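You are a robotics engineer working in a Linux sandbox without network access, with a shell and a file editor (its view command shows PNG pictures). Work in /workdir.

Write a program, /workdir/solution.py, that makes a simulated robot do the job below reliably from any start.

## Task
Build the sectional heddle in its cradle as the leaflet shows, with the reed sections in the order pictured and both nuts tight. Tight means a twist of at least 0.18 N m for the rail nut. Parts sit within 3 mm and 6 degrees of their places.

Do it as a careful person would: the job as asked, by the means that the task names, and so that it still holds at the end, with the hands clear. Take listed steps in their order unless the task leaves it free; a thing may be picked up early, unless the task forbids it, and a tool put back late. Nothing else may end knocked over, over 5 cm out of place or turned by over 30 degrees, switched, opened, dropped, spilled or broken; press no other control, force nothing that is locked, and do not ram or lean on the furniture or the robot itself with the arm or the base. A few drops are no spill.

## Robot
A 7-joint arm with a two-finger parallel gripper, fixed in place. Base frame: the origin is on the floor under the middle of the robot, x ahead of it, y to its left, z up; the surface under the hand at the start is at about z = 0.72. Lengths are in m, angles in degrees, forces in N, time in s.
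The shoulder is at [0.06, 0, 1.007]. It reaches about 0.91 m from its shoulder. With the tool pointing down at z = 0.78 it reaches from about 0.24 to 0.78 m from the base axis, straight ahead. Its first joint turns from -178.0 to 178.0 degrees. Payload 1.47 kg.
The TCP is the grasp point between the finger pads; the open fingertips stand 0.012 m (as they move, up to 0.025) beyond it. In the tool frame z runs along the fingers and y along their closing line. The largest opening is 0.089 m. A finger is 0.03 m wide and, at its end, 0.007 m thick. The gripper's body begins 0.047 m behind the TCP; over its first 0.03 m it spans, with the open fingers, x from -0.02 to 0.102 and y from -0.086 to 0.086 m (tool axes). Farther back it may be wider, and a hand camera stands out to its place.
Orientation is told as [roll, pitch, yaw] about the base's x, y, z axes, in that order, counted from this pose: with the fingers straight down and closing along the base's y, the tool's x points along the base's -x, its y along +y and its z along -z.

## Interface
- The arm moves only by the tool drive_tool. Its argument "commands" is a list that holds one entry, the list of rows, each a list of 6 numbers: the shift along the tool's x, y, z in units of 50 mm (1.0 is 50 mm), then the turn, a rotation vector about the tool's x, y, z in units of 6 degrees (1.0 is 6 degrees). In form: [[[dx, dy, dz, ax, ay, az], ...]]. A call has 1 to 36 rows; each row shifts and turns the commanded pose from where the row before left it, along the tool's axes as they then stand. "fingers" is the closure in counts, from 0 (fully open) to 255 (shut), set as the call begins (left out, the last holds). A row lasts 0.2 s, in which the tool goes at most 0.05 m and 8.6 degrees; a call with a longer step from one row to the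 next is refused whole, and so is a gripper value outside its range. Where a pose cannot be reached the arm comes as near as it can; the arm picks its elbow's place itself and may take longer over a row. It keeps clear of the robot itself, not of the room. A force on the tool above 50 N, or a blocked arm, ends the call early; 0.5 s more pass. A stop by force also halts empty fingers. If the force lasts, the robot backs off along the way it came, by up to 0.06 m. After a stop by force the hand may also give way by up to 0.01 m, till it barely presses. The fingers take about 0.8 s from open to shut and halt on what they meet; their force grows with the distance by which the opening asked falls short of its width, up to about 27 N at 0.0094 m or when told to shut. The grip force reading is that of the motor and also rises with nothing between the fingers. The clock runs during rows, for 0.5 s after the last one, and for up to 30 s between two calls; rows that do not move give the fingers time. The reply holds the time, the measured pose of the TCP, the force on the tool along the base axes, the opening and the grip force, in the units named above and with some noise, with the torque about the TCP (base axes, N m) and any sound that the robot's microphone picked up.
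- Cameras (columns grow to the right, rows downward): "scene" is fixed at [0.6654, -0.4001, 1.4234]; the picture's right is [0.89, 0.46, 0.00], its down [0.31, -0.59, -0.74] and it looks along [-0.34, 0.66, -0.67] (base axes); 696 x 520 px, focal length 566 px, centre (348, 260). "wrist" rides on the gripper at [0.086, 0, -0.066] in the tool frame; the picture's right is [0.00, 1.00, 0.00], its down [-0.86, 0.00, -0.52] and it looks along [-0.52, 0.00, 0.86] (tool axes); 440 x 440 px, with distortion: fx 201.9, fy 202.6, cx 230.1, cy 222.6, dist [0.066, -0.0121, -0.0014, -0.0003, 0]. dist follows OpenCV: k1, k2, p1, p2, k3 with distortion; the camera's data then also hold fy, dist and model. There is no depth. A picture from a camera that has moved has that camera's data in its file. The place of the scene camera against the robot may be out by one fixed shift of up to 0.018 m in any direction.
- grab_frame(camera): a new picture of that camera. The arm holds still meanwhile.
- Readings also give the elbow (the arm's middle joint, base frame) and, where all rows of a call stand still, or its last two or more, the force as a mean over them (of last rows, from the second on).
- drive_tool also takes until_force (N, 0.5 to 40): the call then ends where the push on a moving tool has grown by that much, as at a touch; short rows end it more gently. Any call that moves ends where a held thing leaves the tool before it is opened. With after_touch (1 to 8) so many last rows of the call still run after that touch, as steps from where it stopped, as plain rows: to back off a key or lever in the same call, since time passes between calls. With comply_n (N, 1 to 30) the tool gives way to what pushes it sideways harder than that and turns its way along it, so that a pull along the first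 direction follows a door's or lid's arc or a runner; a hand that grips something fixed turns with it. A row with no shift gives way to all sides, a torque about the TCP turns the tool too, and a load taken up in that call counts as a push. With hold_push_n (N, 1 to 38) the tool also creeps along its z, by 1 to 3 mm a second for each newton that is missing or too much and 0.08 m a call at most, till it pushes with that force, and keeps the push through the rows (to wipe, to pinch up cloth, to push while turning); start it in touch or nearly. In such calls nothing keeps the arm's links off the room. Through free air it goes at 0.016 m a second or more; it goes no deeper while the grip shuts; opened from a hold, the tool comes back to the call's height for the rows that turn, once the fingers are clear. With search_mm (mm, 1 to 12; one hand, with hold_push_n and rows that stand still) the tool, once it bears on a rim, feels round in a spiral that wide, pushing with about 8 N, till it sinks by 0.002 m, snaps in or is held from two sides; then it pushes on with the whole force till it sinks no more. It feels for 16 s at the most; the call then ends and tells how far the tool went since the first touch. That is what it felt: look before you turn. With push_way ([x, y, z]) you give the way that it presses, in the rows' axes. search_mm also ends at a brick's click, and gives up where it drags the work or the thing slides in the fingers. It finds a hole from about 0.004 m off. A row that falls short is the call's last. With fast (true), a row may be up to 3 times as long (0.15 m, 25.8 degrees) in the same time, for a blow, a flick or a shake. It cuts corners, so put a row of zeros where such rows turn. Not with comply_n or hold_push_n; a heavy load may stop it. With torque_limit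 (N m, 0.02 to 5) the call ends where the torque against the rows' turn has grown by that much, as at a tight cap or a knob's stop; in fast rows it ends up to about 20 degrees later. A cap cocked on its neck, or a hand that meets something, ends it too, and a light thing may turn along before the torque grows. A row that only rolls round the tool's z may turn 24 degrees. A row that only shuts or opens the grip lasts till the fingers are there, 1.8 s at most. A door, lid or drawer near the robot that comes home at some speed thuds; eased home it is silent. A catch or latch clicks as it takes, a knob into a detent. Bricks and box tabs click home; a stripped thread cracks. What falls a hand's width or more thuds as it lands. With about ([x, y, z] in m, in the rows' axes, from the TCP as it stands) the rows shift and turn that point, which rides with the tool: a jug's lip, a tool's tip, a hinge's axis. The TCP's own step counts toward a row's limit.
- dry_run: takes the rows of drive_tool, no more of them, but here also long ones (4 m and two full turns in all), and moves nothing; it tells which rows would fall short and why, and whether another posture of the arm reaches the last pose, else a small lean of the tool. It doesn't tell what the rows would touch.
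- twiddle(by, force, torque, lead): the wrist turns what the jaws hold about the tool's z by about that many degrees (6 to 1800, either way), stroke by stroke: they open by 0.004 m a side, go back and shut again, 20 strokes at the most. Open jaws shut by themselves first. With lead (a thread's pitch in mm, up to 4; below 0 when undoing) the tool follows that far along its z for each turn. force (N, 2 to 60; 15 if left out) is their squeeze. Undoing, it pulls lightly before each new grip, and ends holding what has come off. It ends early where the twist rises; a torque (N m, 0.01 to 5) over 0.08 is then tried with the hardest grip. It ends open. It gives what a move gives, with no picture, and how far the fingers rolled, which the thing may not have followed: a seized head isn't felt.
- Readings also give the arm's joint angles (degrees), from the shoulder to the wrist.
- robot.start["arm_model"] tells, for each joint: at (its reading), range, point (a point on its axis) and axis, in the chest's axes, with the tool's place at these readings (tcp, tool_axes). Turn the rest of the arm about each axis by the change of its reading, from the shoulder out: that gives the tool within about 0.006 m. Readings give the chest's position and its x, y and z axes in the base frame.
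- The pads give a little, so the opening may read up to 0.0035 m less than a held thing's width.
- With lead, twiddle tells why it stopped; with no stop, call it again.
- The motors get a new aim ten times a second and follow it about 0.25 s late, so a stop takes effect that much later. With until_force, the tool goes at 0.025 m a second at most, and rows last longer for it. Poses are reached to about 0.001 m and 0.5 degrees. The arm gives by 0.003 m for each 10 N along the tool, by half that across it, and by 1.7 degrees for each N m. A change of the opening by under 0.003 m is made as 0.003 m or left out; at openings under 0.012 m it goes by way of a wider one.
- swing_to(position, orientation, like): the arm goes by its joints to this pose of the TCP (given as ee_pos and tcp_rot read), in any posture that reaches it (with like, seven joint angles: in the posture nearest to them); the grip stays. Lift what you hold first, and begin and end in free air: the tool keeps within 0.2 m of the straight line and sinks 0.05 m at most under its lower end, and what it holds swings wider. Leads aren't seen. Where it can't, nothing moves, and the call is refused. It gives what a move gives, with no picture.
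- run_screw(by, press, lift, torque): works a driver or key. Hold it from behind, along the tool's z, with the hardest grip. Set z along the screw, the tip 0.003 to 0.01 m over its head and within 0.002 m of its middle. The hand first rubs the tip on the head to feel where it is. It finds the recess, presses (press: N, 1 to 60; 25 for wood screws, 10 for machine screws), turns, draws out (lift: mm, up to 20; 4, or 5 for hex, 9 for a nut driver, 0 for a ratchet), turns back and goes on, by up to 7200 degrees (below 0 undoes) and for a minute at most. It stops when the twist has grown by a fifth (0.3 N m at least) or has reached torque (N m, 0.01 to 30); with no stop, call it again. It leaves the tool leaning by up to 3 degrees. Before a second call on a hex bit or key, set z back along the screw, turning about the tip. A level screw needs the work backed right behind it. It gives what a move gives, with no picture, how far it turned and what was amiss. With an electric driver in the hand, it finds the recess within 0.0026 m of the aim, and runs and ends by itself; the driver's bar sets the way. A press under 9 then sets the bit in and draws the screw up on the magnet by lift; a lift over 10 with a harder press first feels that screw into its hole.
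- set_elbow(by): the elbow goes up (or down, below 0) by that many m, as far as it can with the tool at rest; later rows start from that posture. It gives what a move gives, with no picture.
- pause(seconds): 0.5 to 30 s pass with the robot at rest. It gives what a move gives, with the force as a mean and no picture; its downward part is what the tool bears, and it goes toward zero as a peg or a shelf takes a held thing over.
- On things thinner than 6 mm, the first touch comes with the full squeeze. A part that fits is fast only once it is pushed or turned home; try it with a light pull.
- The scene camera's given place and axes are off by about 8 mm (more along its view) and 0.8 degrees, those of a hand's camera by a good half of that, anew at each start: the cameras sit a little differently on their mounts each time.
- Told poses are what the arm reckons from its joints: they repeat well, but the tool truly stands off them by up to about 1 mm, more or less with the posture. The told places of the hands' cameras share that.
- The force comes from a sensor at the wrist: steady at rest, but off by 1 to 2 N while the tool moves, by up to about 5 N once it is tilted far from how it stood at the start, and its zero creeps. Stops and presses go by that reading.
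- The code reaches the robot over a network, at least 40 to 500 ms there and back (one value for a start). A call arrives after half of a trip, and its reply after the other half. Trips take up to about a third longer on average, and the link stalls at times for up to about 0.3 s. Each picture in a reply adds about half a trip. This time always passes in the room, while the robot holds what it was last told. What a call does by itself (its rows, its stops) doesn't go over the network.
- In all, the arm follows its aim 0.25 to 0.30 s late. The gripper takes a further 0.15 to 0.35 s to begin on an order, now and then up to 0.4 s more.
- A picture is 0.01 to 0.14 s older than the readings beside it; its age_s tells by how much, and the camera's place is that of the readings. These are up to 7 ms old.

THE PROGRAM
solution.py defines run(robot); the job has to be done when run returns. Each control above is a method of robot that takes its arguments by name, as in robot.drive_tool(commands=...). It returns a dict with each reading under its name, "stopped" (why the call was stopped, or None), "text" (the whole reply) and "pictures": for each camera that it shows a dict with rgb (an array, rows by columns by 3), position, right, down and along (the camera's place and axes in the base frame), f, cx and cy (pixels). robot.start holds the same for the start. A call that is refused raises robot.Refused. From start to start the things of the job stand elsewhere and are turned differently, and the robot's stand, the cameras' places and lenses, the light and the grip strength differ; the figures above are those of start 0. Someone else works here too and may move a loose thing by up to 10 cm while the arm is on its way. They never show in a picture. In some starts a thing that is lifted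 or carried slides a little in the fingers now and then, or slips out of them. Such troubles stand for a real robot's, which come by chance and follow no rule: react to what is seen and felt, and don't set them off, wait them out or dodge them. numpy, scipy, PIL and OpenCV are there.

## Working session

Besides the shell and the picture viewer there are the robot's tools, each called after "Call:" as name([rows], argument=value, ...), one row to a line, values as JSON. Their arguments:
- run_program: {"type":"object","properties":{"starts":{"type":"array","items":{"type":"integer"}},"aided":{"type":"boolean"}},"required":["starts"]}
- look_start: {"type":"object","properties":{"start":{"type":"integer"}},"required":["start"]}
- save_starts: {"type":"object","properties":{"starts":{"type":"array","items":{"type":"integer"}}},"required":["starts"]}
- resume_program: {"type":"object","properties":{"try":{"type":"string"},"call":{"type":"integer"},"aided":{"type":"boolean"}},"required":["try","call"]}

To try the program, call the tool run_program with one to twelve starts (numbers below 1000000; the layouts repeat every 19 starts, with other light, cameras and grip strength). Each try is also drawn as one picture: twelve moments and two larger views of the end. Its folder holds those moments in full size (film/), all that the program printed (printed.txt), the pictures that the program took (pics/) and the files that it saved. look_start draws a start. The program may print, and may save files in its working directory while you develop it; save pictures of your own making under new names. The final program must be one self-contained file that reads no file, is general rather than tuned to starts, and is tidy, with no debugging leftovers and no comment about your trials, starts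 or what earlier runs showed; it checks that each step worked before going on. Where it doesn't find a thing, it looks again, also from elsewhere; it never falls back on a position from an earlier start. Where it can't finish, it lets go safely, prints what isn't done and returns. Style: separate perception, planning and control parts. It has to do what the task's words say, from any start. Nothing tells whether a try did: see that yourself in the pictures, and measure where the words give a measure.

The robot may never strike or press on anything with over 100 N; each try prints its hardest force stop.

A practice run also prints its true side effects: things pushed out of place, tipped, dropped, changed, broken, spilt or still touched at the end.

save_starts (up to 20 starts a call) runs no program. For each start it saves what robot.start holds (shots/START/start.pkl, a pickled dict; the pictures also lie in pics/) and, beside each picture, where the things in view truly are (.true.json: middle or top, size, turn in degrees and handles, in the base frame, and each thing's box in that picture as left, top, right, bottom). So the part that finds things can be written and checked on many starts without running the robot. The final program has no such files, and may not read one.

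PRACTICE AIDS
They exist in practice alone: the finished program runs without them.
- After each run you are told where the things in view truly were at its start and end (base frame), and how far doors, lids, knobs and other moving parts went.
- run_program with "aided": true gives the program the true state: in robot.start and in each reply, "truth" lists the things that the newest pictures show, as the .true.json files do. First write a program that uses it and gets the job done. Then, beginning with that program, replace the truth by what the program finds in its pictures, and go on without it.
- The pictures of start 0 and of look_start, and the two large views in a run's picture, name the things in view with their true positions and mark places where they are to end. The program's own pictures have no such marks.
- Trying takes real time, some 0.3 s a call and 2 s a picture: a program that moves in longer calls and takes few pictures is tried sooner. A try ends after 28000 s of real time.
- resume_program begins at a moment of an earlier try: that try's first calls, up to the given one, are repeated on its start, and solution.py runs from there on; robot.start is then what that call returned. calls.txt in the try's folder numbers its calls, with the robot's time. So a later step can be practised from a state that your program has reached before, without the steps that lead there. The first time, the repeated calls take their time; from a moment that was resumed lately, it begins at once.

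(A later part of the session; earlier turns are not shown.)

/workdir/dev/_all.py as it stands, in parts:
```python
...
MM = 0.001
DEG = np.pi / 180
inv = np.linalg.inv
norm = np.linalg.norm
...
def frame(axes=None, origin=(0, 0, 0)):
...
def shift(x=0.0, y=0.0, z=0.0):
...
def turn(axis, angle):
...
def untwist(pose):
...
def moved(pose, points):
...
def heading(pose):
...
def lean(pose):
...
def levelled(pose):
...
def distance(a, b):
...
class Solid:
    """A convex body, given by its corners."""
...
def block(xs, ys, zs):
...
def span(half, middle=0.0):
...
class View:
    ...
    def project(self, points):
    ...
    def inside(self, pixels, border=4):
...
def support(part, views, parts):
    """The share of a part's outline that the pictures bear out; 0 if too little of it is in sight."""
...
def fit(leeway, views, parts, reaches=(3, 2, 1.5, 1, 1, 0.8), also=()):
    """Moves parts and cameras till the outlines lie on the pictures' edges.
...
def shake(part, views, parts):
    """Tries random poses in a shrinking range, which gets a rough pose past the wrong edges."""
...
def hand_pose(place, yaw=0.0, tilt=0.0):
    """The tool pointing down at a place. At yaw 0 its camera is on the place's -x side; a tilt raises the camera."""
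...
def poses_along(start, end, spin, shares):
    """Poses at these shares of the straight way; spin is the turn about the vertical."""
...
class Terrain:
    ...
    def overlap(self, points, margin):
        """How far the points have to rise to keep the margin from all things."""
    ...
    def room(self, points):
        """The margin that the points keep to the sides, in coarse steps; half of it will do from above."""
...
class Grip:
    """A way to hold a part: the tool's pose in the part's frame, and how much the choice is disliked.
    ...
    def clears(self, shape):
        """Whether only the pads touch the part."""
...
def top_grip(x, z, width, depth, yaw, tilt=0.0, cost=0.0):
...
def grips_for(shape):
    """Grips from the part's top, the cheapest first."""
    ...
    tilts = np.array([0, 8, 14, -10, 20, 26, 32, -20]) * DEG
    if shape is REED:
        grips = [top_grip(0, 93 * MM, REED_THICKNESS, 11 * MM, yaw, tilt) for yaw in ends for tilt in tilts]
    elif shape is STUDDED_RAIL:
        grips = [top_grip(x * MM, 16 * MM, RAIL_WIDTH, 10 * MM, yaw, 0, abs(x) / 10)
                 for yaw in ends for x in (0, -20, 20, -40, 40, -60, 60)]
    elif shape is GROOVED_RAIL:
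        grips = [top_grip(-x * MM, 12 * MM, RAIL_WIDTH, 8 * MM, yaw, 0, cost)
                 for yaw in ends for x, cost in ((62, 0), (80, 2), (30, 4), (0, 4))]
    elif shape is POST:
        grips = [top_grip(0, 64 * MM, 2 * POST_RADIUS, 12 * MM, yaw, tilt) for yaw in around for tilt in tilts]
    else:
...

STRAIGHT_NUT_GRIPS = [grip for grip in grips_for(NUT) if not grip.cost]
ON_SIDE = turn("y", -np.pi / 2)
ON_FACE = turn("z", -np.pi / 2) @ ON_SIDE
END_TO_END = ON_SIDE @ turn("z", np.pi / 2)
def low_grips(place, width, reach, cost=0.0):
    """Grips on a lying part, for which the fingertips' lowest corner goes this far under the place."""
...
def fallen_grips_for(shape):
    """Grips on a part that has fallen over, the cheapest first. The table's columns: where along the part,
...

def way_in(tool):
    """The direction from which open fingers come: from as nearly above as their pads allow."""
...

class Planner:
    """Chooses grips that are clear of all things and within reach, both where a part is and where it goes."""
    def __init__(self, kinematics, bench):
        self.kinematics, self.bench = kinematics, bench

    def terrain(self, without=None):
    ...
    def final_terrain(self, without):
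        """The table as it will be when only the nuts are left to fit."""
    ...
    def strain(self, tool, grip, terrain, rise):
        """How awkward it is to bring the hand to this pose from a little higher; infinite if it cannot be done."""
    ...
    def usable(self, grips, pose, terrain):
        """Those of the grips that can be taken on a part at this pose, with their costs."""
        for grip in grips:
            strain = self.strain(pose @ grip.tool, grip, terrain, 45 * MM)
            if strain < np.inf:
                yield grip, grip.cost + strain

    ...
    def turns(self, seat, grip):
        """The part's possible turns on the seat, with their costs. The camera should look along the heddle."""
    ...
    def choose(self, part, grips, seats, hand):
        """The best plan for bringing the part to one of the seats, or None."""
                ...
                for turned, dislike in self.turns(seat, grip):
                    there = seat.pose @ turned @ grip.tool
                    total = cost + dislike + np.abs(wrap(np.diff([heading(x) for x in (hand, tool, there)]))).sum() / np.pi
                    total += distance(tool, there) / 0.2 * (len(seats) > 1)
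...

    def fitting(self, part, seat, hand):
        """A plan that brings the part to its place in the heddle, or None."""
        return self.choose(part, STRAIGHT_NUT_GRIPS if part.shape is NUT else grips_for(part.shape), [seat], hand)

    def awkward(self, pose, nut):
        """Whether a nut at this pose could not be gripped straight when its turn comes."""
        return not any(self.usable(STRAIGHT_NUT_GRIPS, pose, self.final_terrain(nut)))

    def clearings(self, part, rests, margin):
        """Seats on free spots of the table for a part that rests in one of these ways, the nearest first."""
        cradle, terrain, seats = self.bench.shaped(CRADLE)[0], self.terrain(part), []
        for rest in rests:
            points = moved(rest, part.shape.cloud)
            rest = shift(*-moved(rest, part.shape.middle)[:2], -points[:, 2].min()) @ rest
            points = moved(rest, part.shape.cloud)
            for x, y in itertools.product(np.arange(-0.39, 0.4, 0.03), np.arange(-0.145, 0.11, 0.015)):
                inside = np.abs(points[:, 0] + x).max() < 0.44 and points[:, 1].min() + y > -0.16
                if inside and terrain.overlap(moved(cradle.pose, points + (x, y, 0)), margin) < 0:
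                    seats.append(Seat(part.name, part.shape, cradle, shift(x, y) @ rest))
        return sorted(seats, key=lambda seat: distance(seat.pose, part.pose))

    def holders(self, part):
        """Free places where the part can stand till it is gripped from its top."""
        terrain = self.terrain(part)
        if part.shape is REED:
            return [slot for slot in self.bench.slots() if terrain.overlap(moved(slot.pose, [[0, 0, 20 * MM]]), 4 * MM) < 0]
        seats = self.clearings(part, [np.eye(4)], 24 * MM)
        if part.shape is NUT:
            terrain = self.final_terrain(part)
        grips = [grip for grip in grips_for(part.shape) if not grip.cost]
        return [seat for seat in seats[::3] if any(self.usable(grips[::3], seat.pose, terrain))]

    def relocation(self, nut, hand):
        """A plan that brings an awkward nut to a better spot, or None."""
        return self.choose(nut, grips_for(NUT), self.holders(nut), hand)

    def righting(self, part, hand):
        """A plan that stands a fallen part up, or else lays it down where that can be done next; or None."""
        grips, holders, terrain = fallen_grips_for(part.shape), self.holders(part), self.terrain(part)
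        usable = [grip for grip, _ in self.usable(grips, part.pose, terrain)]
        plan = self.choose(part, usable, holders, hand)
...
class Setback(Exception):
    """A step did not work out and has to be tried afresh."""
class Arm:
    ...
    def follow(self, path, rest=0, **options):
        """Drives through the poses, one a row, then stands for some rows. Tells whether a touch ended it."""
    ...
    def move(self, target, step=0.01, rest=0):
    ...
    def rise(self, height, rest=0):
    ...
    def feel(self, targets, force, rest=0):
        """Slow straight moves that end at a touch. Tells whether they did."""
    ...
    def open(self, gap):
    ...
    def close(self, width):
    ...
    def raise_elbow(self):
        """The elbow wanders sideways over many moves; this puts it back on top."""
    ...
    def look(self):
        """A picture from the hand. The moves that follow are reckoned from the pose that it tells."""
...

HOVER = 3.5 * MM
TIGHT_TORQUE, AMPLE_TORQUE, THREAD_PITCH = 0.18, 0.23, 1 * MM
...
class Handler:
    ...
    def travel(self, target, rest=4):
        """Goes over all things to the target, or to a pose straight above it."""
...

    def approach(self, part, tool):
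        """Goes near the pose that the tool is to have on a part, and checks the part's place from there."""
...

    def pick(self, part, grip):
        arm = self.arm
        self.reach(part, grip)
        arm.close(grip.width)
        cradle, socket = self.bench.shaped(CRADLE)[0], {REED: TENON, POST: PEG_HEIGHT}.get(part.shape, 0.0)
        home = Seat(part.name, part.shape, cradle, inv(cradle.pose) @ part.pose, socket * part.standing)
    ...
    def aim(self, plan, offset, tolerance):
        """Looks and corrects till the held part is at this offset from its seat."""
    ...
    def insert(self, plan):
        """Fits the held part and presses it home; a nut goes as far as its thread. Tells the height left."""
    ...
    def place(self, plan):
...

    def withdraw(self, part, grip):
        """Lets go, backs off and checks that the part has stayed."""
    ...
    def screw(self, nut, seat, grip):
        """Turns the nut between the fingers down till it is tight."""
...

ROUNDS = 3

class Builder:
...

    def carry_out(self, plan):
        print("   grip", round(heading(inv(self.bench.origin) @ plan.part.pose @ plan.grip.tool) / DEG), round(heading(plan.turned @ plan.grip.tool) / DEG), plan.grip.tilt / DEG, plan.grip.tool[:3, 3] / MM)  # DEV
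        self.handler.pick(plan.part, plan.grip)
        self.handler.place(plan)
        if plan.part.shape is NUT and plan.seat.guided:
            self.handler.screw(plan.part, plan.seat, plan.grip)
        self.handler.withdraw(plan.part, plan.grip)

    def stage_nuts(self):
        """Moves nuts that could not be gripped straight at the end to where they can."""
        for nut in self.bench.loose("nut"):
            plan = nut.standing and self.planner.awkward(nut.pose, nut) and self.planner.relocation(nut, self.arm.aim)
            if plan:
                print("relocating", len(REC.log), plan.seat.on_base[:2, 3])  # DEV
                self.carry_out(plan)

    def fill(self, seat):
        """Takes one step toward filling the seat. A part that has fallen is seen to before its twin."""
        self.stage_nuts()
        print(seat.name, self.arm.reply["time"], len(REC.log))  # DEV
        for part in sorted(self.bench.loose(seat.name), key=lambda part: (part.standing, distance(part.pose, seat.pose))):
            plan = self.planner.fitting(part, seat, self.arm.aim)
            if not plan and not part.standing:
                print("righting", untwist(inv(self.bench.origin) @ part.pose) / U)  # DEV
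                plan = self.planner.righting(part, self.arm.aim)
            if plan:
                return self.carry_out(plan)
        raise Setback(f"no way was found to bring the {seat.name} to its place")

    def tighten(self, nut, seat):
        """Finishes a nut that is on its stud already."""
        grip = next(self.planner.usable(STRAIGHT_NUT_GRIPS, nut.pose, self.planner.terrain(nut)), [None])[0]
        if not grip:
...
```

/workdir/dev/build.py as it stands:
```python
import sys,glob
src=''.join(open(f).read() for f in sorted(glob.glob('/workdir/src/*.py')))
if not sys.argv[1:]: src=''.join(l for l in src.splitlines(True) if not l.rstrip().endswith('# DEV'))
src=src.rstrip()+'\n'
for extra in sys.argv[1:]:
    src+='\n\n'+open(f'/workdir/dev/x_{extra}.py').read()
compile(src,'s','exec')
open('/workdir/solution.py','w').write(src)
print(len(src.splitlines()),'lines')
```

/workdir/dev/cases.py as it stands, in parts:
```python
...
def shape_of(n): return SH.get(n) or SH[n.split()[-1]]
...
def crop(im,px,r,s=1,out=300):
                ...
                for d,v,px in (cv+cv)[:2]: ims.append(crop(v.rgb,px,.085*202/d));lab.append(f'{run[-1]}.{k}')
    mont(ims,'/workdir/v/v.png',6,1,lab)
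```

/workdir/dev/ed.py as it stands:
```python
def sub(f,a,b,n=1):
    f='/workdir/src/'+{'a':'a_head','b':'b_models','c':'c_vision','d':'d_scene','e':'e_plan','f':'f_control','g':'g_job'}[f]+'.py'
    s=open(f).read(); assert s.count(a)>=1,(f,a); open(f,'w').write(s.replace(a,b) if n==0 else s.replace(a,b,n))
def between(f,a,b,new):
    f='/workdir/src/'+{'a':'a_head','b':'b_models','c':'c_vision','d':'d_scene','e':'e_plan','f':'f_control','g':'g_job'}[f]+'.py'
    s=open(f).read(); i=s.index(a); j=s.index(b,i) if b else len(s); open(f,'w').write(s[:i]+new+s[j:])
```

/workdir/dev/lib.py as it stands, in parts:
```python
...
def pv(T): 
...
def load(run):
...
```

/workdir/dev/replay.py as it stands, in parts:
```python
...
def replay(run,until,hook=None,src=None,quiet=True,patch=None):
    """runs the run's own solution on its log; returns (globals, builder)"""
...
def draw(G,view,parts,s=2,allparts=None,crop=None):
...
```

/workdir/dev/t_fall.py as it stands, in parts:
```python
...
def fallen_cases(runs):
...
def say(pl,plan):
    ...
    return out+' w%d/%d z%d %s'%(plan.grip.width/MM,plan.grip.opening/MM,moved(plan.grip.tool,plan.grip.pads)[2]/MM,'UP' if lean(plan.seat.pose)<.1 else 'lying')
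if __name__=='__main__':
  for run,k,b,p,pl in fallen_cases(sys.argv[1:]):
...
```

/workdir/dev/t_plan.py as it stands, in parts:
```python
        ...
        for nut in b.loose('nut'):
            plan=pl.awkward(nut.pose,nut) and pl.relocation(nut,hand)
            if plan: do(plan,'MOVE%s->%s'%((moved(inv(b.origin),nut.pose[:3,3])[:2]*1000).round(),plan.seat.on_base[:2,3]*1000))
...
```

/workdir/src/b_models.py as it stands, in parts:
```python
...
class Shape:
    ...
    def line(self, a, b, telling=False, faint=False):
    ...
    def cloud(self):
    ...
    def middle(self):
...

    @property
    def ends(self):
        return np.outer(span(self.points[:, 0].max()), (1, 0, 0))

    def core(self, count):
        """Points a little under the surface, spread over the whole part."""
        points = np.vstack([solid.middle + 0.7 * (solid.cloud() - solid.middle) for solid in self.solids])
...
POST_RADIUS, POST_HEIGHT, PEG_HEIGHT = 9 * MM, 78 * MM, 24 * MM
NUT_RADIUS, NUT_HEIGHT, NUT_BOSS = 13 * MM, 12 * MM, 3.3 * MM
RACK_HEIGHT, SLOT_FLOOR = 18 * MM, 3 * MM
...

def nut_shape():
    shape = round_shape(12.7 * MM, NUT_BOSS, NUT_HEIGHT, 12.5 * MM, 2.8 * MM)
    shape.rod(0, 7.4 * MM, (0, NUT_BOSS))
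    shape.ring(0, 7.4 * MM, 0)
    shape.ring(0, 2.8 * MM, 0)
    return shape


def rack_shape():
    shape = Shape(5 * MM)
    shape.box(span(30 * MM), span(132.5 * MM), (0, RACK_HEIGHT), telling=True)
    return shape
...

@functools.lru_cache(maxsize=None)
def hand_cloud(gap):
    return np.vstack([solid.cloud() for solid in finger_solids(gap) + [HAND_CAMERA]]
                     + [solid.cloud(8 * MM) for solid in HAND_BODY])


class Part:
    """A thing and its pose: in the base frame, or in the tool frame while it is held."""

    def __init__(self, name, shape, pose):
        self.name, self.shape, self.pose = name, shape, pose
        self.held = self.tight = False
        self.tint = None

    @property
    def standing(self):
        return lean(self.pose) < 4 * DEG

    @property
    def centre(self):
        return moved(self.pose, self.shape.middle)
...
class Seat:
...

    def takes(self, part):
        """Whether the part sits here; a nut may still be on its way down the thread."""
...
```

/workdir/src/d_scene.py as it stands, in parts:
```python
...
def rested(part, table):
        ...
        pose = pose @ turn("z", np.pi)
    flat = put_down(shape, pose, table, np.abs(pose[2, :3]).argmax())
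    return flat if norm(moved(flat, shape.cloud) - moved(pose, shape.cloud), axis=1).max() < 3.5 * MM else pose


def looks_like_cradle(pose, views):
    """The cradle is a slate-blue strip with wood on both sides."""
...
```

```bash
cd /workdir/dev && cat > t_flip2.py <<'E'
from lib import *
from replay import replay
from cases import shape_of,crop
G,b=replay('015_start20',310)
arm,L,V=load('015_start20');arm.hand_camera.error=b.arm.hand_camera.error
views=[V[i] for i in V if 280<=i<=308]
parts=[Part(p.name,shape_of(p.name),p.pose) for p in b.bench.parts if p.name!='nut' and not p.held]
pickle.dump((views,[(p.name,p.pose) for p in b.bench.parts],b.bench.origin),open('/tmp/flip.pkl','wb'))
n=[p for p in b.bench.parts if p.name=='nut'][1];print(len(views),pv(inv(b.bench.origin)@n.pose))
ims=[]
for f in np.eye(4),NUT.flip:
    t=Part('nut',NUT,levelled(n.pose)@f);fit({t:ON_TABLE},views,parts,reaches=(2.5,1.5,1));print(support(t,views,parts),pv(inv(b.bench.origin)@t.pose))
    shake(t,views,parts);print(support(t,views,parts),pv(inv(b.bench.origin)@t.pose))
    vs=sorted([v for v in views if v.inside(v.project(t.centre[None]),20)[0]],key=lambda v:norm(v.pose[:3,3]-t.centre))[:4]
    for v in vs: ims.append(crop(draw(v,[t],8,parts+[t]),v.project(t.centre[None])[0],22,8,350))
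cv2.imwrite('/workdir/v/v.png',np.vstack([np.hstack(ims[:len(ims)//2]),np.hstack(ims[len(ims)//2:])])[...,::-1])
E
python3 t_flip2.py
```

```text
12 [-314.3   -88.72   -0.27    0.     -0.     -0.  ]
0.5093332958100302 [-314.01  -88.65   -0.24    0.33   -0.25   -0.01]
0.8177301182542106 [-311.63  -88.21   -4.18    3.29   -7.66   -0.42]
0.5126031299442257 [-313.47  -88.91   11.7  -179.67    0.01   -0.39]
0.7144320437686065 [-312.7   -88.75    8.54  177.65    0.02   -2.21]
```

View /workdir/v/v.png

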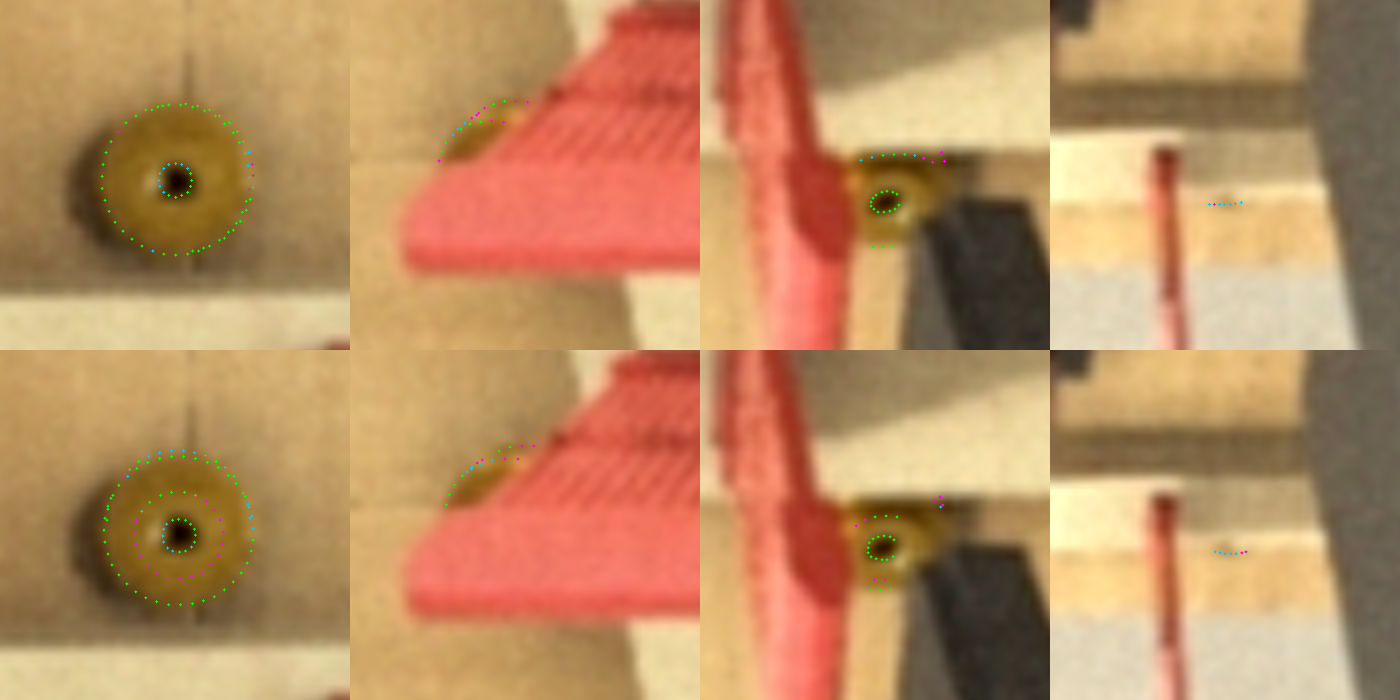

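```bash
cd /workdir && cat > /tmp/e3.py <<'E'
import sys;sys.path.insert(0,'/workdir/dev')
from ed import *
between('b','def nut_shape','def rack_shape','''def nut_shape():
    """The boss underneath is a thin-lipped funnel that leads to the bore."""
    shape, lip = round_shape(12.7 * MM, NUT_BOSS, NUT_HEIGHT, 12.5 * MM, 2.8 * MM), 7.4 * MM
    shape.rods.append((np.zeros(3), np.array([0, 0, NUT_BOSS]), lip))
    shape.solids += [Solid(block(span(0.3 * MM, x), span(0.3 * MM), (0, NUT_BOSS))) for x in span(lip - 1 * MM)]
    shape.ring(0, lip, 0)
    shape.ring(0, 2.8 * MM, NUT_BOSS)
    return shape


''')
sub('b','12 * MM, 3.3 * MM','12 * MM, 3.5 * MM')
E
python3 /tmp/e3.py; cd dev; cat > t_flip3.py <<'E'
from lib import *
from cases import shape_of,crop
views,P,o=pickle.load(open('/tmp/flip.pkl','rb'))
parts=[Part(n,shape_of(n),p) for n,p in P if n!='nut'];n=[p for k,p in P if k=='nut'][1]
for f in np.eye(4),NUT.flip:
    t=Part('nut',NUT,levelled(n)@f);fit({t:ON_TABLE},views,parts,reaches=(2.5,1.5,1));print(support(t,views,parts),pv(inv(o)@t.pose))
    shake(t,views,parts);print(support(t,views,parts),pv(inv(o)@t.pose))
E
python3 t_flip3.py; timeout 500 python3 t_flip.py
```

```text
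0.5144511238962677 [-314.    -88.63   -0.22    0.33   -0.25   -0.01]
0.9017190910043462 [-311.5   -88.76   -4.27    0.28   -8.98   -0.11]
0.6495795661648731 [-313.25  -88.93   11.55 -179.67    0.01   -0.4 ]
0.6725846482254365 [-312.75  -89.5    11.16 -171.86    1.68    5.68]
20 1 [[0.9, 0.65], [0.87, 0.6]]
20 280 [[0.94, 0.54], [0.51, 0.65]]
22 1 [[0.83, 0.41], [0.74, 0.56]]
25 1 [[0.9, 0.54], [0.83, 0.6]]
27 1 [[0.83, 0.59], [0.78, 0.49]]
29 1 [[0.91, 0.62], [0.91, 0.66]]
30 1 [[0.87, 0.56], [0.82, 0.58]]
32 1 [[0.91, 0.65], [0.0, 0.0]]
33 1 [[0.95, 0.63], [0.88, 0.47]]
34 1 [[0.84, 0.5], [0.82, 0.65]]
35 1 [[0.93, 0.63], [0.03, 0.01]]
```

```bash
cd /workdir && cat > /tmp/e4.py <<'E'
import sys;sys.path.insert(0,'/workdir/dev')
from ed import *
sub('d','''    flat = put_down(shape, pose, table, np.abs(pose[2, :3]).argmax())
    return flat if norm(moved(flat, shape.cloud) - moved(pose, shape.cloud), axis=1).max() < 3.5 * MM else pose
''','''    flat = put_down(shape, pose, table, np.abs(pose[2, :3]).argmax())
    if norm(moved(flat, shape.cloud) - moved(pose, shape.cloud), axis=1).max() < 3 * MM:
        return flat
    return shift(z=max(0, -moved(inv(table) @ pose, shape.cloud)[:, 2].min())) @ pose
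''')
between('e','    if shape is REED:\n        grips = [top_grip(0, 93','    elif shape is POST:','''    if shape is REED:
        grips = [top_grip(0, 93 * MM, REED_THICKNESS, 11 * MM, yaw, tilt) for yaw in ends for tilt in tilts]
    elif shape is STUDDED_RAIL:
        grips = [top_grip(x * MM, z * MM, RAIL_WIDTH, depth * MM, yaw, 0, abs(x) / 10 + cost)
                 for yaw in ends for x in (0, -20, 20, -40, 40, -60, 60) for z, depth, cost in ((16, 10, 0), (20, 6, 8))]
    elif shape is GROOVED_RAIL:
        grips = [top_grip(-x * MM, z * MM, RAIL_WIDTH, depth * MM, yaw, 0, cost + more)
                 for yaw in ends for x, cost in ((62, 0), (80, 2), (30, 4), (0, 4))
                 for z, depth, more in ((12, 8, 0), (17, 5, 8))]
''')
sub('e','''def way_in(tool):''','''PRESSES = sorted((Grip(turn("z", k * np.pi / 4), 0, 0, tilt * DEG, abs(tilt) / 10, -np.sign(tilt) * FINGER_WIDTH / 2, 0)
                  for k in range(8) for tilt in (0, 15, -15, 30, 45)), key=lambda press: press.cost)


def way_in(tool):''')
sub('e','''class Planner:''','''class Drag:
    """How shut fingertips that press on a part take it along: their pose on the part, and their way."""

    def __init__(self, part, tool, way):
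        self.part, self.tool, self.way = part, tool, way


def summit(shape, pose):
    """The spot on top of a lying part, over its middle."""
    points = moved(pose, shape.cloud)
    over = points[norm((points - moved(pose, shape.middle))[:, :2], axis=1) < 5 * MM]
    return shift(*moved(pose, shape.middle)[:2], over[:, 2].max())


class Planner:''')
between('e','    def fitting(self','XXXX' if 0 else None,'''    def fitting(self, part, seat, hand):
        """A plan that brings the part to its place in the heddle, or None."""
        grips = grips_for(part.shape)
        if part.shape is NUT:
            grips = STRAIGHT_NUT_GRIPS if part.standing else grips + fallen_grips_for(NUT)
        return self.choose(part, sorted(grips, key=lambda grip: grip.cost), [seat], hand)

    def awkward(self, nut):
        """Whether a standing nut could not be gripped straight when its turn comes."""
        return nut.standing and not any(self.usable(STRAIGHT_NUT_GRIPS, nut.pose, self.final_terrain(nut)))

    def clearings(self, part, rests, margin, drop=0.0):
        """Seats on free spots of the table for a part that rests in one of these ways, the nearest first."""
        cradle, terrain, seats = self.bench.shaped(CRADLE)[0], self.terrain(part), []
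        for rest in rests:
            points = moved(rest, part.shape.cloud)
            rest = shift(*-moved(rest, part.shape.middle)[:2], drop - points[:, 2].min()) @ rest
            points = moved(rest, part.shape.cloud)
            for x, y in itertools.product(np.arange(-0.39, 0.4, 0.03), np.arange(-0.145, 0.11, 0.015)):
                if on_table(points + (x, y, 0)) and terrain.overlap(moved(cradle.pose, points + (x, y, 0)), margin) < 0:
                    seats.append(Seat(part.name, part.shape, cradle, shift(x, y) @ rest))
        return sorted(seats, key=lambda seat: distance(seat.pose, part.pose))

    def free_slots(self, part):
        terrain = self.terrain(part)
        return [slot for slot in self.bench.slots() if terrain.overlap(moved(slot.pose, [[0, 0, 20 * MM]]), 4 * MM) < 0]

    def stands(self, part):
        """Free spots of the table where the part can stand till it is gripped from its top."""
        rests = [turn("z", k * np.pi / 4) for k in range(4 if part.shape is REED else 1)]
        terrain = self.final_terrain(part) if part.shape in (NUT, GROOVED_RAIL) else self.terrain(part)
        grips = [grip for grip in grips_for(part.shape) if not grip.cost]
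        seats = self.clearings(part, rests, 24 * MM)
        return [seat for seat in seats[::1 + len(seats) // 50]
                if any(self.usable(grips[::1 + len(grips) // 9], seat.pose, terrain))]

    def relocation(self, part, hand, clear_of=None):
        """A plan that brings a standing part to a better spot, well away from another if that is given; or None."""
        seats = [seat for seat in self.stands(part) if not clear_of or gap_between(seat, clear_of) > gap_between(part, clear_of) + 30 * MM]
        return self.choose(part, grips_for(part.shape), seats, hand)

    def laying(self, part, usable, holders, hand):
        """A plan that lays a part down so that it can be brought to one of the holders next, or None."""
        terrain = self.terrain(part)
        good = [grip for grip in fallen_grips_for(part.shape) if grip.cost < 2 and any(
            self.strain(seat.pose @ turned @ grip.tool, grip, terrain, seat.guided + 20 * MM) < 8
            for seat in holders for turned, _ in self.turns(seat, grip) if abs((turned @ grip.tool)[2, 1]) < 0.05)]
        rests = [turn("z", k * np.pi / 4) @ inv(ON_FACE if part.shape is REED else ON_SIDE) for k in range(8)]
        drop = 8 * MM * (part.shape is NUT and part.pose[2, 2] < -0.7)
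        for seat in self.clearings(part, rests, 16 * MM, drop) if good else []:
            if any(cost < 8 for _, cost in self.usable(good, shift(z=-drop) @ seat.pose, terrain)):
                plan = self.choose(part, usable, [seat], hand)
                if plan:
                    return plan
        return None

    def righting(self, part, seat, hand):
        """A plan that stands a fallen part up, or else lays it down where that can be done next; or None."""
        usable = [grip for grip, _ in self.usable(fallen_grips_for(part.shape), part.pose, self.terrain(part))]
        if not usable:
            return None
        if part.shape is NUT:
            return self.laying(part, usable, [seat], hand)
        for holders in [self.free_slots] * (part.shape is REED) + [self.stands]:
            seats = holders(part)
            plan = self.choose(part, usable, seats, hand) or self.laying(part, usable, seats[:12], hand)
            if plan:
                return plan
        return None

    def slides(self, part, flat, terrain):
        """The shifts over the table that take a part, without climbing anything, to where it lies flat."""
        propped, landed = moved(part.pose, part.shape.cloud), moved(flat, part.shape.cloud)
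        limit = max(terrain.overlap(propped, 0), 0) + 1.5 * MM
        for angle in np.arange(16) * np.pi / 8:
            for length in np.arange(1, 25) * 5 * MM:
                way = self.bench.origin[:3, :2] @ (length * np.cos(angle), length * np.sin(angle))
                if not on_table(moved(terrain.to_table, landed + way)):
                    break
                if terrain.overlap(landed + way, 0) < 0:
                    yield way
                elif terrain.overlap(propped + way, 0) > limit:
                    break

    def dragging(self, part):
        """A drag that takes a hemmed-in part to where the fingers have room, or None."""
        shape, terrain = part.shape, self.terrain(part)
        flat = put_down(shape, part.pose, self.bench.origin, np.abs(part.pose[2, :2 if shape in (REED, POST) else 3]).argmax())
        grips = [grip for grip in grips_for(shape) + fallen_grips_for(shape)
                 if grip.cost < 2 and (flat @ grip.tool)[2, 2] < -0.95 and not grip.tilt]
        rooms = [(max([terrain.room(moved(shift(*way) @ flat @ grip.tool, grip.cloud)) for grip in grips[:12]], default=0), way)
                 for way in self.slides(part, flat, terrain)]
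        for _, way in sorted((x for x in rooms if x[0] > 3 * MM), key=lambda x: 12 * MM / x[0] + norm(x[1]) / (25 * MM)):
            start, end = summit(shape, part.pose), shift(*way) @ summit(shape, flat)
            for press in PRESSES:
                tools = [spot @ frame(self.bench.origin[:3, :3]) @ press.tool for spot in poses_along(start, end, 0, (0, 0.5, 1))]
                if all(self.strain(tool, press, terrain, 45 * MM) < np.inf for tool in tools):
                    return Drag(part, inv(part.pose) @ tools[0], way)
        return None

    def making_room(self, part, hand):
        """A plan that takes a loose neighbour away from the part, or None."""
        movable = [other for other in self.bench.loose() if other is not part and other.standing and other.shape in (NUT, GROOVED_RAIL)]
        for other in sorted(movable, key=lambda other: gap_between(part, other)):
            plan = gap_between(part, other) < 50 * MM and self.relocation(other, hand, part)
            if plan:
                return plan
        return None

    def next_step(self, part, seat, hand):
        """What to do next to get the part to its seat: a plan, a drag, or None."""
        low = not part.standing or part.shape not in (REED, POST)
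        return (self.fitting(part, seat, hand) or (not part.standing and self.righting(part, seat, hand))
                or (low and self.dragging(part)) or self.making_room(part, hand))
''')
sub('e','''def summit(shape''','''def on_table(points):
    """Whether points in the cradle's frame lie over the stretch of the table that may be used."""
    return np.abs(points[:, 0]).max() < 0.44 and points[:, 1].min() > -0.16


def gap_between(a, b):
    return cKDTree(moved(a.pose, a.shape.cloud[::5])).query(moved(b.pose, b.shape.cloud[::5]))[0].min()


def summit(shape''')
sub('f','''    def withdraw(self''','''    def drag(self, drag):
        """Presses lightly on a part and takes it along. It has to be found anew afterwards."""
        arm, part = self.arm, drag.part
        arm.open(0)
        near = self.approach(part, drag.tool)
        arm.feel([near, shift(z=-6 * MM) @ part.pose @ drag.tool], DRAG_FORCE)
        self.bench.parts.remove(part)
        arm.follow(line(arm.aim, shift(*drag.way) @ arm.aim, 2.5 * MM), hold_push_n=DRAG_FORCE, push_way=(-arm.aim[2, :3]).tolist())
        arm.aim = arm.pose
        arm.rise(40 * MM)

    def withdraw(self''')
sub('f','HOVER = 3.5 * MM','HOVER, DRAG_FORCE = 3.5 * MM, 4')
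between('g','    def carry_out','    def tighten','''    def carry_out(self, plan):
        print("   grip", plan.part.name, round(heading(inv(self.bench.origin) @ plan.part.pose @ plan.grip.tool) / DEG), round(heading(plan.turned @ plan.grip.tool) / DEG), round(plan.grip.tilt / DEG), plan.grip.tool[:3, 3] / MM, "to", untwist(inv(self.bench.origin) @ plan.seat.pose) / U)  # DEV
        self.handler.pick(plan.part, plan.grip)
        self.handler.place(plan)
        if plan.seat.guided and plan.grip in STRAIGHT_NUT_GRIPS:
            self.handler.screw(plan.part, plan.seat, plan.grip)
        self.handler.withdraw(plan.part, plan.grip)

    def stage_nuts(self):
        """Moves nuts that could not be gripped straight at the end to where they can."""
        for nut in self.bench.loose("nut"):
            plan = self.planner.awkward(nut) and self.planner.relocation(nut, self.arm.aim)
            if plan:
                print("relocating", len(REC.log), plan.seat.on_base[:2, 3])  # DEV
                self.carry_out(plan)

    def fill(self, seat):
        """Takes one step toward filling the seat. A part that has fallen is seen to before its twin."""
        self.stage_nuts()
        print(seat.name, self.arm.reply["time"], len(REC.log))  # DEV
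        for part in sorted(self.bench.loose(seat.name), key=lambda part: (part.standing, distance(part.pose, seat.pose))):
            print("fallen", untwist(inv(self.bench.origin) @ part.pose) / U) if not part.standing else None  # DEV
            step = self.planner.next_step(part, seat, self.arm.aim)
            if isinstance(step, Drag):
                print("drag", step.way @ self.bench.origin[:3, :3] / MM)  # DEV
                self.handler.drag(step)
                raise Setback(f"the {part.name} had to be dragged clear")
            if step:
                return self.carry_out(step)
        raise Setback(f"no way was found to bring the {seat.name} to its place")

''')
sub('g','ROUNDS = 3','ROUNDS = 6')
E
python3 /tmp/e4.py; cd dev; python3 - <<'E'
s=open('t_fall.py').read()
s=s[:s.index("if __name__")]+'''def simulate(tag,b,p,pl):
    seat=[s for s in b.seats() if s.name==p.name and not b.occupant(s)][0]
    for step in range(5):
        t0=time.time();plan=pl.next_step(p,seat,hand_pose(b.origin))
        if isinstance(plan,Drag):
            print(tag,p.name,'%.0fs'%(time.time()-t0),'DRAG',(plan.way@b.origin[:3,:3]/MM).round(),'lean %d'%(np.arccos(-(p.pose@plan.tool)[2,2])/DEG),flush=True)
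            p.pose=shift(*plan.way)@put_down(p.shape,p.pose,b.origin,np.abs(p.pose[2,:2 if p.shape in(REED,POST) else 3]).argmax());continue
        print(tag,p.name,'%.0fs'%(time.time()-t0),(plan.part.name if plan.part is not p else '')+say(pl,plan)+(' SEAT' if plan.seat is seat else '' if plan.seat.guided else ' table') if plan else ('none; usable',len(list(pl.usable(fallen_grips_for(p.shape),p.pose,pl.terrain(p))))),flush=True)
        if not plan or plan.part is p and lean(plan.seat.pose)<.1: break
        q=plan.part;q.pose=plan.seat.pose@plan.turned;q.pose=put_down(q.shape,q.pose,b.origin,np.abs(q.pose[2,:3]).argmax());q.pose=rested(q,b.origin)
if __name__=='__main__':
  for run,k,b,p,pl in fallen_cases(sys.argv[1:]):
    if p.shape is NUT:
        for s in b.seats()[:10]:
            if not b.occupant(s):
                for q in b.loose(s.name)[:1]: b.parts.remove(q)
                b.parts.append(Part(s.name,s.shape,s.pose))
    simulate(f'{run[-1]}.{k}',b,p,pl)
    if p.shape is NUT:
        p.pose=b.origin@shift(-.33,-.09)@NUT.flip;simulate('flipped',b,p,pl)
'''
open('t_fall.py','w').write(s)
s=open('t_plan.py').read().replace('pl.awkward(nut.pose,nut)','pl.awkward(nut)');open('t_plan.py','w').write(s)
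E
(timeout 550 python3 t_fall.py 013_start0 013_start3 > /tmp/f1.txt 2>&1 & timeout 550 python3 t_fall.py 013_start5 013_start8 > /tmp/f2.txt 2>&1; wait); cat /tmp/f1.txt /tmp/f2.txt | cut -c1-200
```

```text
0.0 blue reed 1s grooved rail (-63,-146) lean 0 cam -1 roll 0 room 14 j5,6=0,19; (-60,94) lean 0 cam +1 roll 0 room 8 j5,6=0,39; w26/40 z12 UP table
0.0 blue reed 1s  (44,-86) lean 31 cam -1 roll 0 room 8 j5,6=-78,29; (264,-161) lean 57 cam +1 roll 0 room 14 j5,6=100,50; w44/58 z93 UP
0.1 white reed 2s  (-16,76) lean 23 cam -1 roll -5 room 4 j5,6=-21,60; (163,79) lean 20 cam -1 roll 0 room 8 j5,6=20,58; w44/58 z93 lying table
0.1 white reed 1s  (169,79) lean 44 cam +1 roll 0 room 8 j5,6=35,84; (264,-160) lean 44 cam -1 roll 0 room 14 j5,6=90,35; w44/58 z93 UP
0.3 post 4s  (-322,-27) lean 35 cam -1 roll 0 room 8 j5,6=-17,83; (-335,79) lean 58 cam +1 roll 0 room 14 j5,6=78,57; w18/32 z14 UP table
3.0 blue reed 1s grooved rail (-16,-92) lean 0 cam -1 roll 0 room 14 j5,6=0,19; (-30,-129) lean 0 cam +1 roll 0 room 14 j5,6=0,17; w26/40 z12 UP table
3.0 blue reed 2s  (40,-57) lean 34 cam -1 roll 10 room 2 j5,6=-57,42; (-118,-95) lean 57 cam +1 roll 0 room 14 j5,6=-108,49; w44/50 z93 UP table
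3.1 white reed 3s  (86,-54) lean 40 cam -1 roll 1 room 14 j5,6=-154,19; (42,61) lean 57 cam +1 roll 0 room 14 j5,6=-91,54; w42/56 z54 UP table
3.2 blue reed 1s  (-349,31) lean 8 cam +1 roll 2 room 4 j5,6=5,34; (-108,95) lean 23 cam +1 roll 0 room 8 j5,6=-23,58; w44/58 z93 lying table
3.2 blue reed 1s  (-101,95) lean 44 cam +1 roll 0 room 4 j5,6=70,47; (-264,-109) lean 44 cam -1 roll 0 room 14 j5,6=26,88; w44/50 z93 UP
3.3 post 3s  (-161,108) lean 31 cam -1 roll 0 room 4 j5,6=80,14; (-171,80) lean 57 cam +1 roll 0 room 14 j5,6=-37,109; w18/32 z64 UP table
3.5 nut 2s DRAG [30.  0. -0.] lean 0
3.5 nut 2s DRAG [ 5.  0. -0.] lean 0
3.5 nut 2s DRAG [ 5.  2. -0.] lean 0
3.5 nut 2s DRAG [ 4.  4. -0.] lean 0
3.5 nut 2s DRAG [ 5.  2. -0.] lean 0
flipped nut 8s DRAG [-2. -5. -0.] lean 0
flipped nut 7s DRAG [ 5.  0. -0.] lean 0
flipped nut 7s DRAG [-5.  0.  0.] lean 0
flipped nut 7s DRAG [ 5.  0. -0.] lean 0
flipped nut 7s DRAG [-5.  0.  0.] lean 0
5.0 yellow reed 1s grooved rail (-84,-99) lean 0 cam -1 roll 0 room 14 j5,6=0,29; (-90,-145) lean 0 cam +1 roll 0 room 14 j5,6=0,25; w26/40 z12 UP table
5.0 yellow reed 1s DRAG [-15. -37.  -0.] lean 0
5.0 yellow reed 1s  (-37,-78) lean 35 cam +1 roll 0 room 4 j5,6=-34,61; (264,-85) lean 54 cam -1 roll 0 room 14 j5,6=140,31; w44/58 z93 UP
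5.1 yellow reed 0s grooved rail (-84,-99) lean 0 cam -1 roll 0 room 14 j5,6=0,29; (-90,-145) lean 0 cam +1 roll 0 room 14 j5,6=0,25; w26/40 z12 UP table
5.1 yellow reed 1s DRAG [ 39. -39.  -0.] lean 0
5.1 yellow reed 2s  (-128,-83) lean 12 cam +1 roll 0 room 8 j5,6=25,25; (-27,-85) lean 11 cam +1 roll 0 room 8 j5,6=-18,36; w42/48 z54 lying table
5.1 yellow reed 1s  (18,-85) lean 45 cam +1 roll 0 room 4 j5,6=62,52; (264,-35) lean 44 cam -1 roll 0 room 14 j5,6=-9,109; w44/50 z93 UP
5.2 blue reed 1s  (-173,84) lean 6 cam +1 roll 0 room 8 j5,6=-1,41; (-87,79) lean 11 cam +1 roll 0 room 2 j5,6=-13,56; w42/48 z54 lying table
5.2 blue reed 1s  (-41,79) lean 45 cam +1 roll 0 room 8 j5,6=57,57; (-265,-109) lean 45 cam -1 roll 0 room 14 j5,6=23,108; w44/58 z93 UP
5.3 post 3s DRAG [35. -0. -0.] lean 0
5.3 post 3s  (-190,102) lean 0 cam +1 roll 0 room 14 j5,6=0,59; (-124,94) lean 0 cam +1 roll 0 room 14 j5,6=0,52; w18/32 z14 lying table
5.3 post 5s  (-116,94) lean 45 cam +1 roll 0 room 8 j5,6=59,54; (-20,95) lean 44 cam -1 roll 0 room 14 j5,6=-39,85; w18/32 z14 UP table
5.5 nut 3s DRAG [ 5. -0. -0.] lean 0
5.5 nut 2s DRAG [ 5. -0. -0.] lean 0
5.5 nut 2s DRAG [ 5. -0. -0.] lean 0
5.5 nut 2s DRAG [ 5. -0. -0.] lean 0
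5.5 nut 2s DRAG [ 5. -0. -0.] lean 0
flipped nut 8s DRAG [-2. -5. -0.] lean 0
flipped nut 7s DRAG [ 5. -0. -0.] lean 0
flipped nut 7s DRAG [-5.  0.  0.] lean 0
flipped nut 7s DRAG [ 5. -0. -0.] lean 0
flipped nut 7s DRAG [-5.  0.  0.] lean 0
8.0 yellow reed 1s  (135,-75) lean 12 cam -1 roll 0 room 14 j5,6=29,5; (58,-85) lean 0 cam +1 roll 0 room 4 j5,6=0,18; w42/56 z54 lying table
8.0 yellow reed 1s  (13,-85) lean 45 cam +1 roll 0 room 8 j5,6=-68,48; (264,-34) lean 44 cam -1 roll 0 room 14 j5,6=-22,96; w44/58 z93 UP
8.1 yellow reed 1s  (-174,-53) lean 57 cam -1 roll 0 room 8 j5,6=75,60; (293,-60) lean 57 cam +1 roll 0 room 14 j5,6=26,112; w4/18 z54 UP
8.3 post 0s ('none; usable', 0)
```

```bash
cd /workdir && cat > /tmp/e5.py <<'E'
import sys;sys.path.insert(0,'/workdir/dev')
from ed import *
between('e','@functools.lru_cache(maxsize=None)\ndef fallen_grips_for','PRESSES =','''@functools.lru_cache(maxsize=None)
def fallen_grips_for(shape):
    """Grips on a part that has fallen over, the cheapest first. The table's columns: where along the part,
    how it lies, the width, the reach (all in millimetres) and the cost."""
    rolls = [(turn("z", angle * DEG) @ ON_SIDE, abs(angle) / 8) for angle in (0, -16, 16, -32, 32)]
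    table = {REED: [(93, ON_FACE, 44, 2.5, 0), (54, ON_FACE, 42, 2.5, 2), (19, ON_FACE, 44, 2.5, 3),
                    (93, ON_SIDE, 8, 0, 0), (54, ON_SIDE, 4, 0, 2), (15, ON_SIDE, 8, 0, 3)],
             POST: [(z, lying, 18, 7 - cost, cost + (z == 39)) for z in (14, 39, 64) for lying, cost in rolls]
             + [(39, END_TO_END, 78, 7, 3)],
             NUT: [(7.5, ON_SIDE, 26, 9, 2), (6, END_TO_END, 12, 6, 3)]
             + [(7.5, turn("z", k * 30 * DEG) @ turn("x", np.pi), 26, 3, 0) for k in range(6)]}
    grips = [grip for z, lying, width, reach, cost in table.get(shape, [])
             for grip in low_grips(shift(z=z * MM) @ lying, width * MM, reach * MM, cost)]
    if shape is NUT:
        grips += [Grip(shift(z=7.5 * MM) @ ON_SIDE @ turn("z", yaw), 2 * NUT_RADIUS, depth * MM, tilt * DEG, aside=aside * MM)
                  for yaw in (0, np.pi) for tilt, depth, aside in ((-32, 4.5, 0), (36, 3.5, 0), (45, 3, -1.5), (54, 3, -3))]
    return sorted((grip for grip in grips if grip.clears(shape)), key=lambda grip: grip.cost)


''')
sub('e','''        self.kinematics, self.bench = kinematics, bench
''','''        self.kinematics, self.bench, self.failed_poses = kinematics, bench, []
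''')
sub('e','''        for grip in grips:
            strain = self.strain(pose @ grip.tool, grip, terrain, 45 * MM)
            if strain < np.inf:
''','''        for grip in grips:
            strain = self.strain(pose @ grip.tool, grip, terrain, 45 * MM)
            if strain < np.inf and not any(alike(pose @ grip.tool, failed) for failed in self.failed_poses):
''')
sub('e','''def on_table(points):''','''def alike(a, b):
    difference = untwist(inv(a) @ b)
    return norm(difference[:3]) < 6 * MM and norm(difference[3:]) < 18 * DEG


def on_table(points):''')
sub('e','''                    there = seat.pose @ turned @ grip.tool
''','''                    there = seat.reached @ turned @ grip.tool
''')
sub('e','self.strain(seat.pose @ turned @ grip.tool, grip, terrain, seat.guided + 20 * MM) < 8','self.strain(seat.reached @ turned @ grip.tool, grip, terrain, seat.guided + 20 * MM) < 8')
sub('b','''    def takes(self, part):''','''    @property
    def reached(self):
        """How far the hand brings the part: a nut only as far as its thread."""
        return self.pose @ shift(z=self.guided / 2 * (self.shape is NUT))

    def takes(self, part):''')
between('e','    def next_step(',None,'''    def next_step(self, part, seat, hand):
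        """What to do next to get the part to its seat: a plan, a drag, or None."""
        plan = self.fitting(part, seat, hand) or (not part.standing and self.righting(part, seat, hand))
        if plan:
            return plan
        grips = grips_for(part.shape) + fallen_grips_for(part.shape)
        hemmed_in = not any(self.usable(grips, part.pose, self.terrain(part)))
        tall = part.standing and part.shape in (REED, POST)
        return (hemmed_in and not tall and self.dragging(part)) or self.making_room(part, hand)
''')
sub('f','''        self.reach(part, grip)
        arm.close(grip.width)
''','''        near = self.approach(part, grip)
        try:
            self.reach(part, grip, near)
            arm.close(grip.width)
        except Setback:
            self.planner.failed_poses.append(part.pose @ grip.tool)
            raise
''')
between('f','    def approach(','    def pick(','''    def approach(self, part, grip):
        """Goes near the grip's pose on a part, and checks the part's place from there."""
        self.arm.open(grip.opening)
        back = way_in(part.pose @ grip.tool)
        self.travel(shift(*back * 45 * MM) @ part.pose @ grip.tool)
        self.arm.raise_elbow()
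        if not self.bench.confirm(part, [self.arm.look()], AT_KNOWN_HEIGHT):
            raise Setback(f"the {part.name} is not where it was")
        near = shift(*back * 35 * MM) @ part.pose @ grip.tool
        self.arm.move(shift(z=max(0, self.arm.aim[2, 3] - near[2, 3] - 10 * MM)) @ near)
        return near

    def reach(self, part, grip):
        """Brings the open fingers round a part and closes them. A grip that fails is not tried again."""
        near, target = self.approach(part, grip), part.pose @ grip.tool
        try:
            if self.arm.feel([near, target], 6):
                if distance(self.arm.aim, target) > 2 * MM:
                    raise Setback(f"the fingers met something on the way to the {part.name}")
                self.arm.rise(1.5 * MM)
            self.arm.close(grip.width)
        except Setback:
            self.planner.failed_poses.append(target)
            raise

''')
sub('f','''        near = self.approach(part, grip)
        try:
            self.reach(part, grip, near)
            arm.close(grip.width)
        except Setback:
            self.planner.failed_poses.append(part.pose @ grip.tool)
            raise
''','''        self.reach(part, grip)
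''')
sub('f','''        arm.open(0)
        near = self.approach(part, drag.tool)
''','''        near = self.approach(part, drag)
''')
sub('e','''        self.part, self.tool, self.way = part, tool, way
''','''        self.part, self.tool, self.way, self.opening = part, tool, way, 0.0
''')
E
python3 /tmp/e5.py; cd dev; (timeout 550 python3 t_fall.py 013_start0 013_start3 > /tmp/f1.txt 2>&1 & timeout 550 python3 t_fall.py 013_start5 013_start8 > /tmp/f2.txt 2>&1; wait); cat /tmp/f1.txt /tmp/f2.txt | cut -c1-200 | grep -v reed
```

```text
0.3 post 9s  (-322,-27) lean 35 cam -1 roll 0 room 8 j5,6=-17,83; (-335,79) lean 58 cam +1 roll 0 room 14 j5,6=78,57; w18/32 z14 UP table
3.3 post 3s  (-161,108) lean 31 cam -1 roll 0 room 4 j5,6=80,14; (-171,80) lean 57 cam +1 roll 0 room 14 j5,6=-37,109; w18/32 z64 UP table
3.5 nut 2s ('none; usable', 0)
flipped nut 6s  (-336,-101) lean 58 cam +1 roll 0 room 4 j5,6=-58,73; (-358,-78) lean 32 cam -1 roll 0 room 4 j5,6=23,77; w26/32 z7 lying table
flipped nut 1s  (-358,-117) lean 53 cam +1 roll 0 room 14 j5,6=-83,51; (-169,0) lean 35 cam -1 roll 0 room 0 j5,6=-23,85; w26/40 z7 UP SEAT
5.3 post 5s DRAG [35. -0. -0.] lean 0
5.3 post 3s  (-190,102) lean 0 cam +1 roll 0 room 14 j5,6=0,59; (-124,94) lean 0 cam +1 roll 0 room 14 j5,6=0,52; w18/32 z14 lying table
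5.3 post 5s  (-116,94) lean 45 cam +1 roll 0 room 8 j5,6=59,54; (-20,95) lean 44 cam -1 roll 0 room 14 j5,6=-39,85; w18/32 z14 UP table
5.5 nut 2s  (16,-97) lean 23 cam +1 roll 0 room 14 j5,6=82,11; (11,-110) lean 20 cam -1 roll 0 room 14 j5,6=75,9; w12/26 z6 lying table
5.5 nut 1s  (-11,-112) lean 53 cam +1 roll 0 room 14 j5,6=-83,53; (-137,0) lean 36 cam -1 roll 0 room 0 j5,6=48,49; w26/40 z7 UP SEAT
flipped nut 16s  (-336,-101) lean 57 cam +1 roll 0 room 4 j5,6=-65,68; (-358,-123) lean 32 cam -1 roll 0 room 8 j5,6=20,91; w26/40 z7 lying table
flipped nut 1s  (-358,-163) lean 53 cam +1 roll 0 room 14 j5,6=-89,47; (-168,0) lean 35 cam -1 roll 0 room 0 j5,6=-26,93; w26/40 z7 UP SEAT
8.3 post 6s  (-214,-2) lean 17 cam -1 roll -14 room 4 j5,6=-9,51; (-305,94) lean 57 cam +1 roll 0 room 8 j5,6=77,59; w18/32 z39 UP table
```

```bash
cd /workdir && python3 - <<'E'
import sys;sys.path.insert(0,'/workdir/dev')
from ed import *
sub('e','if grip.cost < 2 and (flat @ grip.tool)[2, 2] < -0.95 and not grip.tilt]','if grip.cost <= 2 and (flat @ grip.tool)[2, 2] < -0.95 and not grip.tilt]')
E
cat > dev/x_one.py <<'E'
_undone=Builder.undone
def _u(self):
    u=_undone(self)
    if not hasattr(self,'n0'): self.n0=len(u)
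    return [] if len(u)<self.n0 and all(p.standing for p in self.bench.loose()) else u
Builder.undone=_u
Builder.inspect=lambda self:[]
E
python3 dev/build.py one rec res
```

```text
2189 lines
```

Call:
resume_program(try="013_start5", call=156)

```text
start 5: the program ran to its end; ended at 513 s after 105 calls; force stops 0; side effects: none; picture: runs/019_start5/film.png
truly, at the start (base frame, m): studded rail middle [0.421, 0.52, 0.789], turned -45.0 degrees; blue reed section middle [0.169, 0.644, 0.775], turned -45.0 degrees; white reed section middle [0.597, 0.322, 0.775], turned -45.0 degrees; yellow reed section middle [0.063, 0.537, 0.775], turned -45.0 degrees; yellow reed section middle [0.491, 0.216, 0.775], turned -45.0 degrees; white reed section middle [0.222, 0.697, 0.775], turned -45.0 degrees; blue reed section middle [0.438, 0.163, 0.775], turned -45.0 degrees; end post middle [0.106, 0.728, 0.759], turned -45.0 degrees; end post middle [0.629, 0.205, 0.759], turned -45.0 degrees; grooved rail middle [0.253, 0.385, 0.731], turned 126.0 degrees; rail nut middle [0.319, 0.562, 0.726], turned 128.0 degrees; rail nut middle [0.575, 0.126, 0.726], turned -6.0 degrees; heddle cradle middle [0.346, 0.446, 0.73], turned -45.0 degrees; red reed section middle [0.116, 0.59, 0.775], turned -45.0 degrees; red reed section middle [0.544, 0.269, 0.775], turned -45.0 degrees
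truly, at the end (base frame, m): studded rail middle [0.347, 0.445, 0.797], turned -45.0 degrees; blue reed section middle [0.169, 0.644, 0.775], turned -45.0 degrees; white reed section middle [0.396, 0.397, 0.791], turned -45.0 degrees; yellow reed section middle [0.363, 0.429, 0.791], turned -45.0 degrees; yellow reed section middle [0.303, 0.389, 0.724], turned 45.0 degrees; white reed section middle [0.222, 0.697, 0.775], turned -45.0 degrees; blue reed section middle [0.428, 0.364, 0.791], turned -45.0 degrees; end post middle [0.106, 0.728, 0.759], turned -45.0 degrees; end post middle [0.629, 0.205, 0.759], turned -45.0 degrees; grooved rail middle [0.222, 0.365, 0.731], turned 135.0 degrees; rail nut middle [0.375, 0.305, 0.726], turned 127.0 degrees; rail nut middle [0.575, 0.126, 0.726], turned -6.0 degrees; heddle cradle middle [0.346, 0.446, 0.73], turned -45.0 degrees; sectional heddle leaflet middle [0.519, 0.618, 0.853], turned -45.0 degrees; red reed section middle [0.544, 0.269, 0.775], turned -45.0 degrees; red reed section middle [0.116, 0.59, 0.775], turned -45.0 degrees
Setback: the yellow reed had to be dragged clear. | The heddle is built and tight.
cpu 119.59954796400001 calls 104
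```

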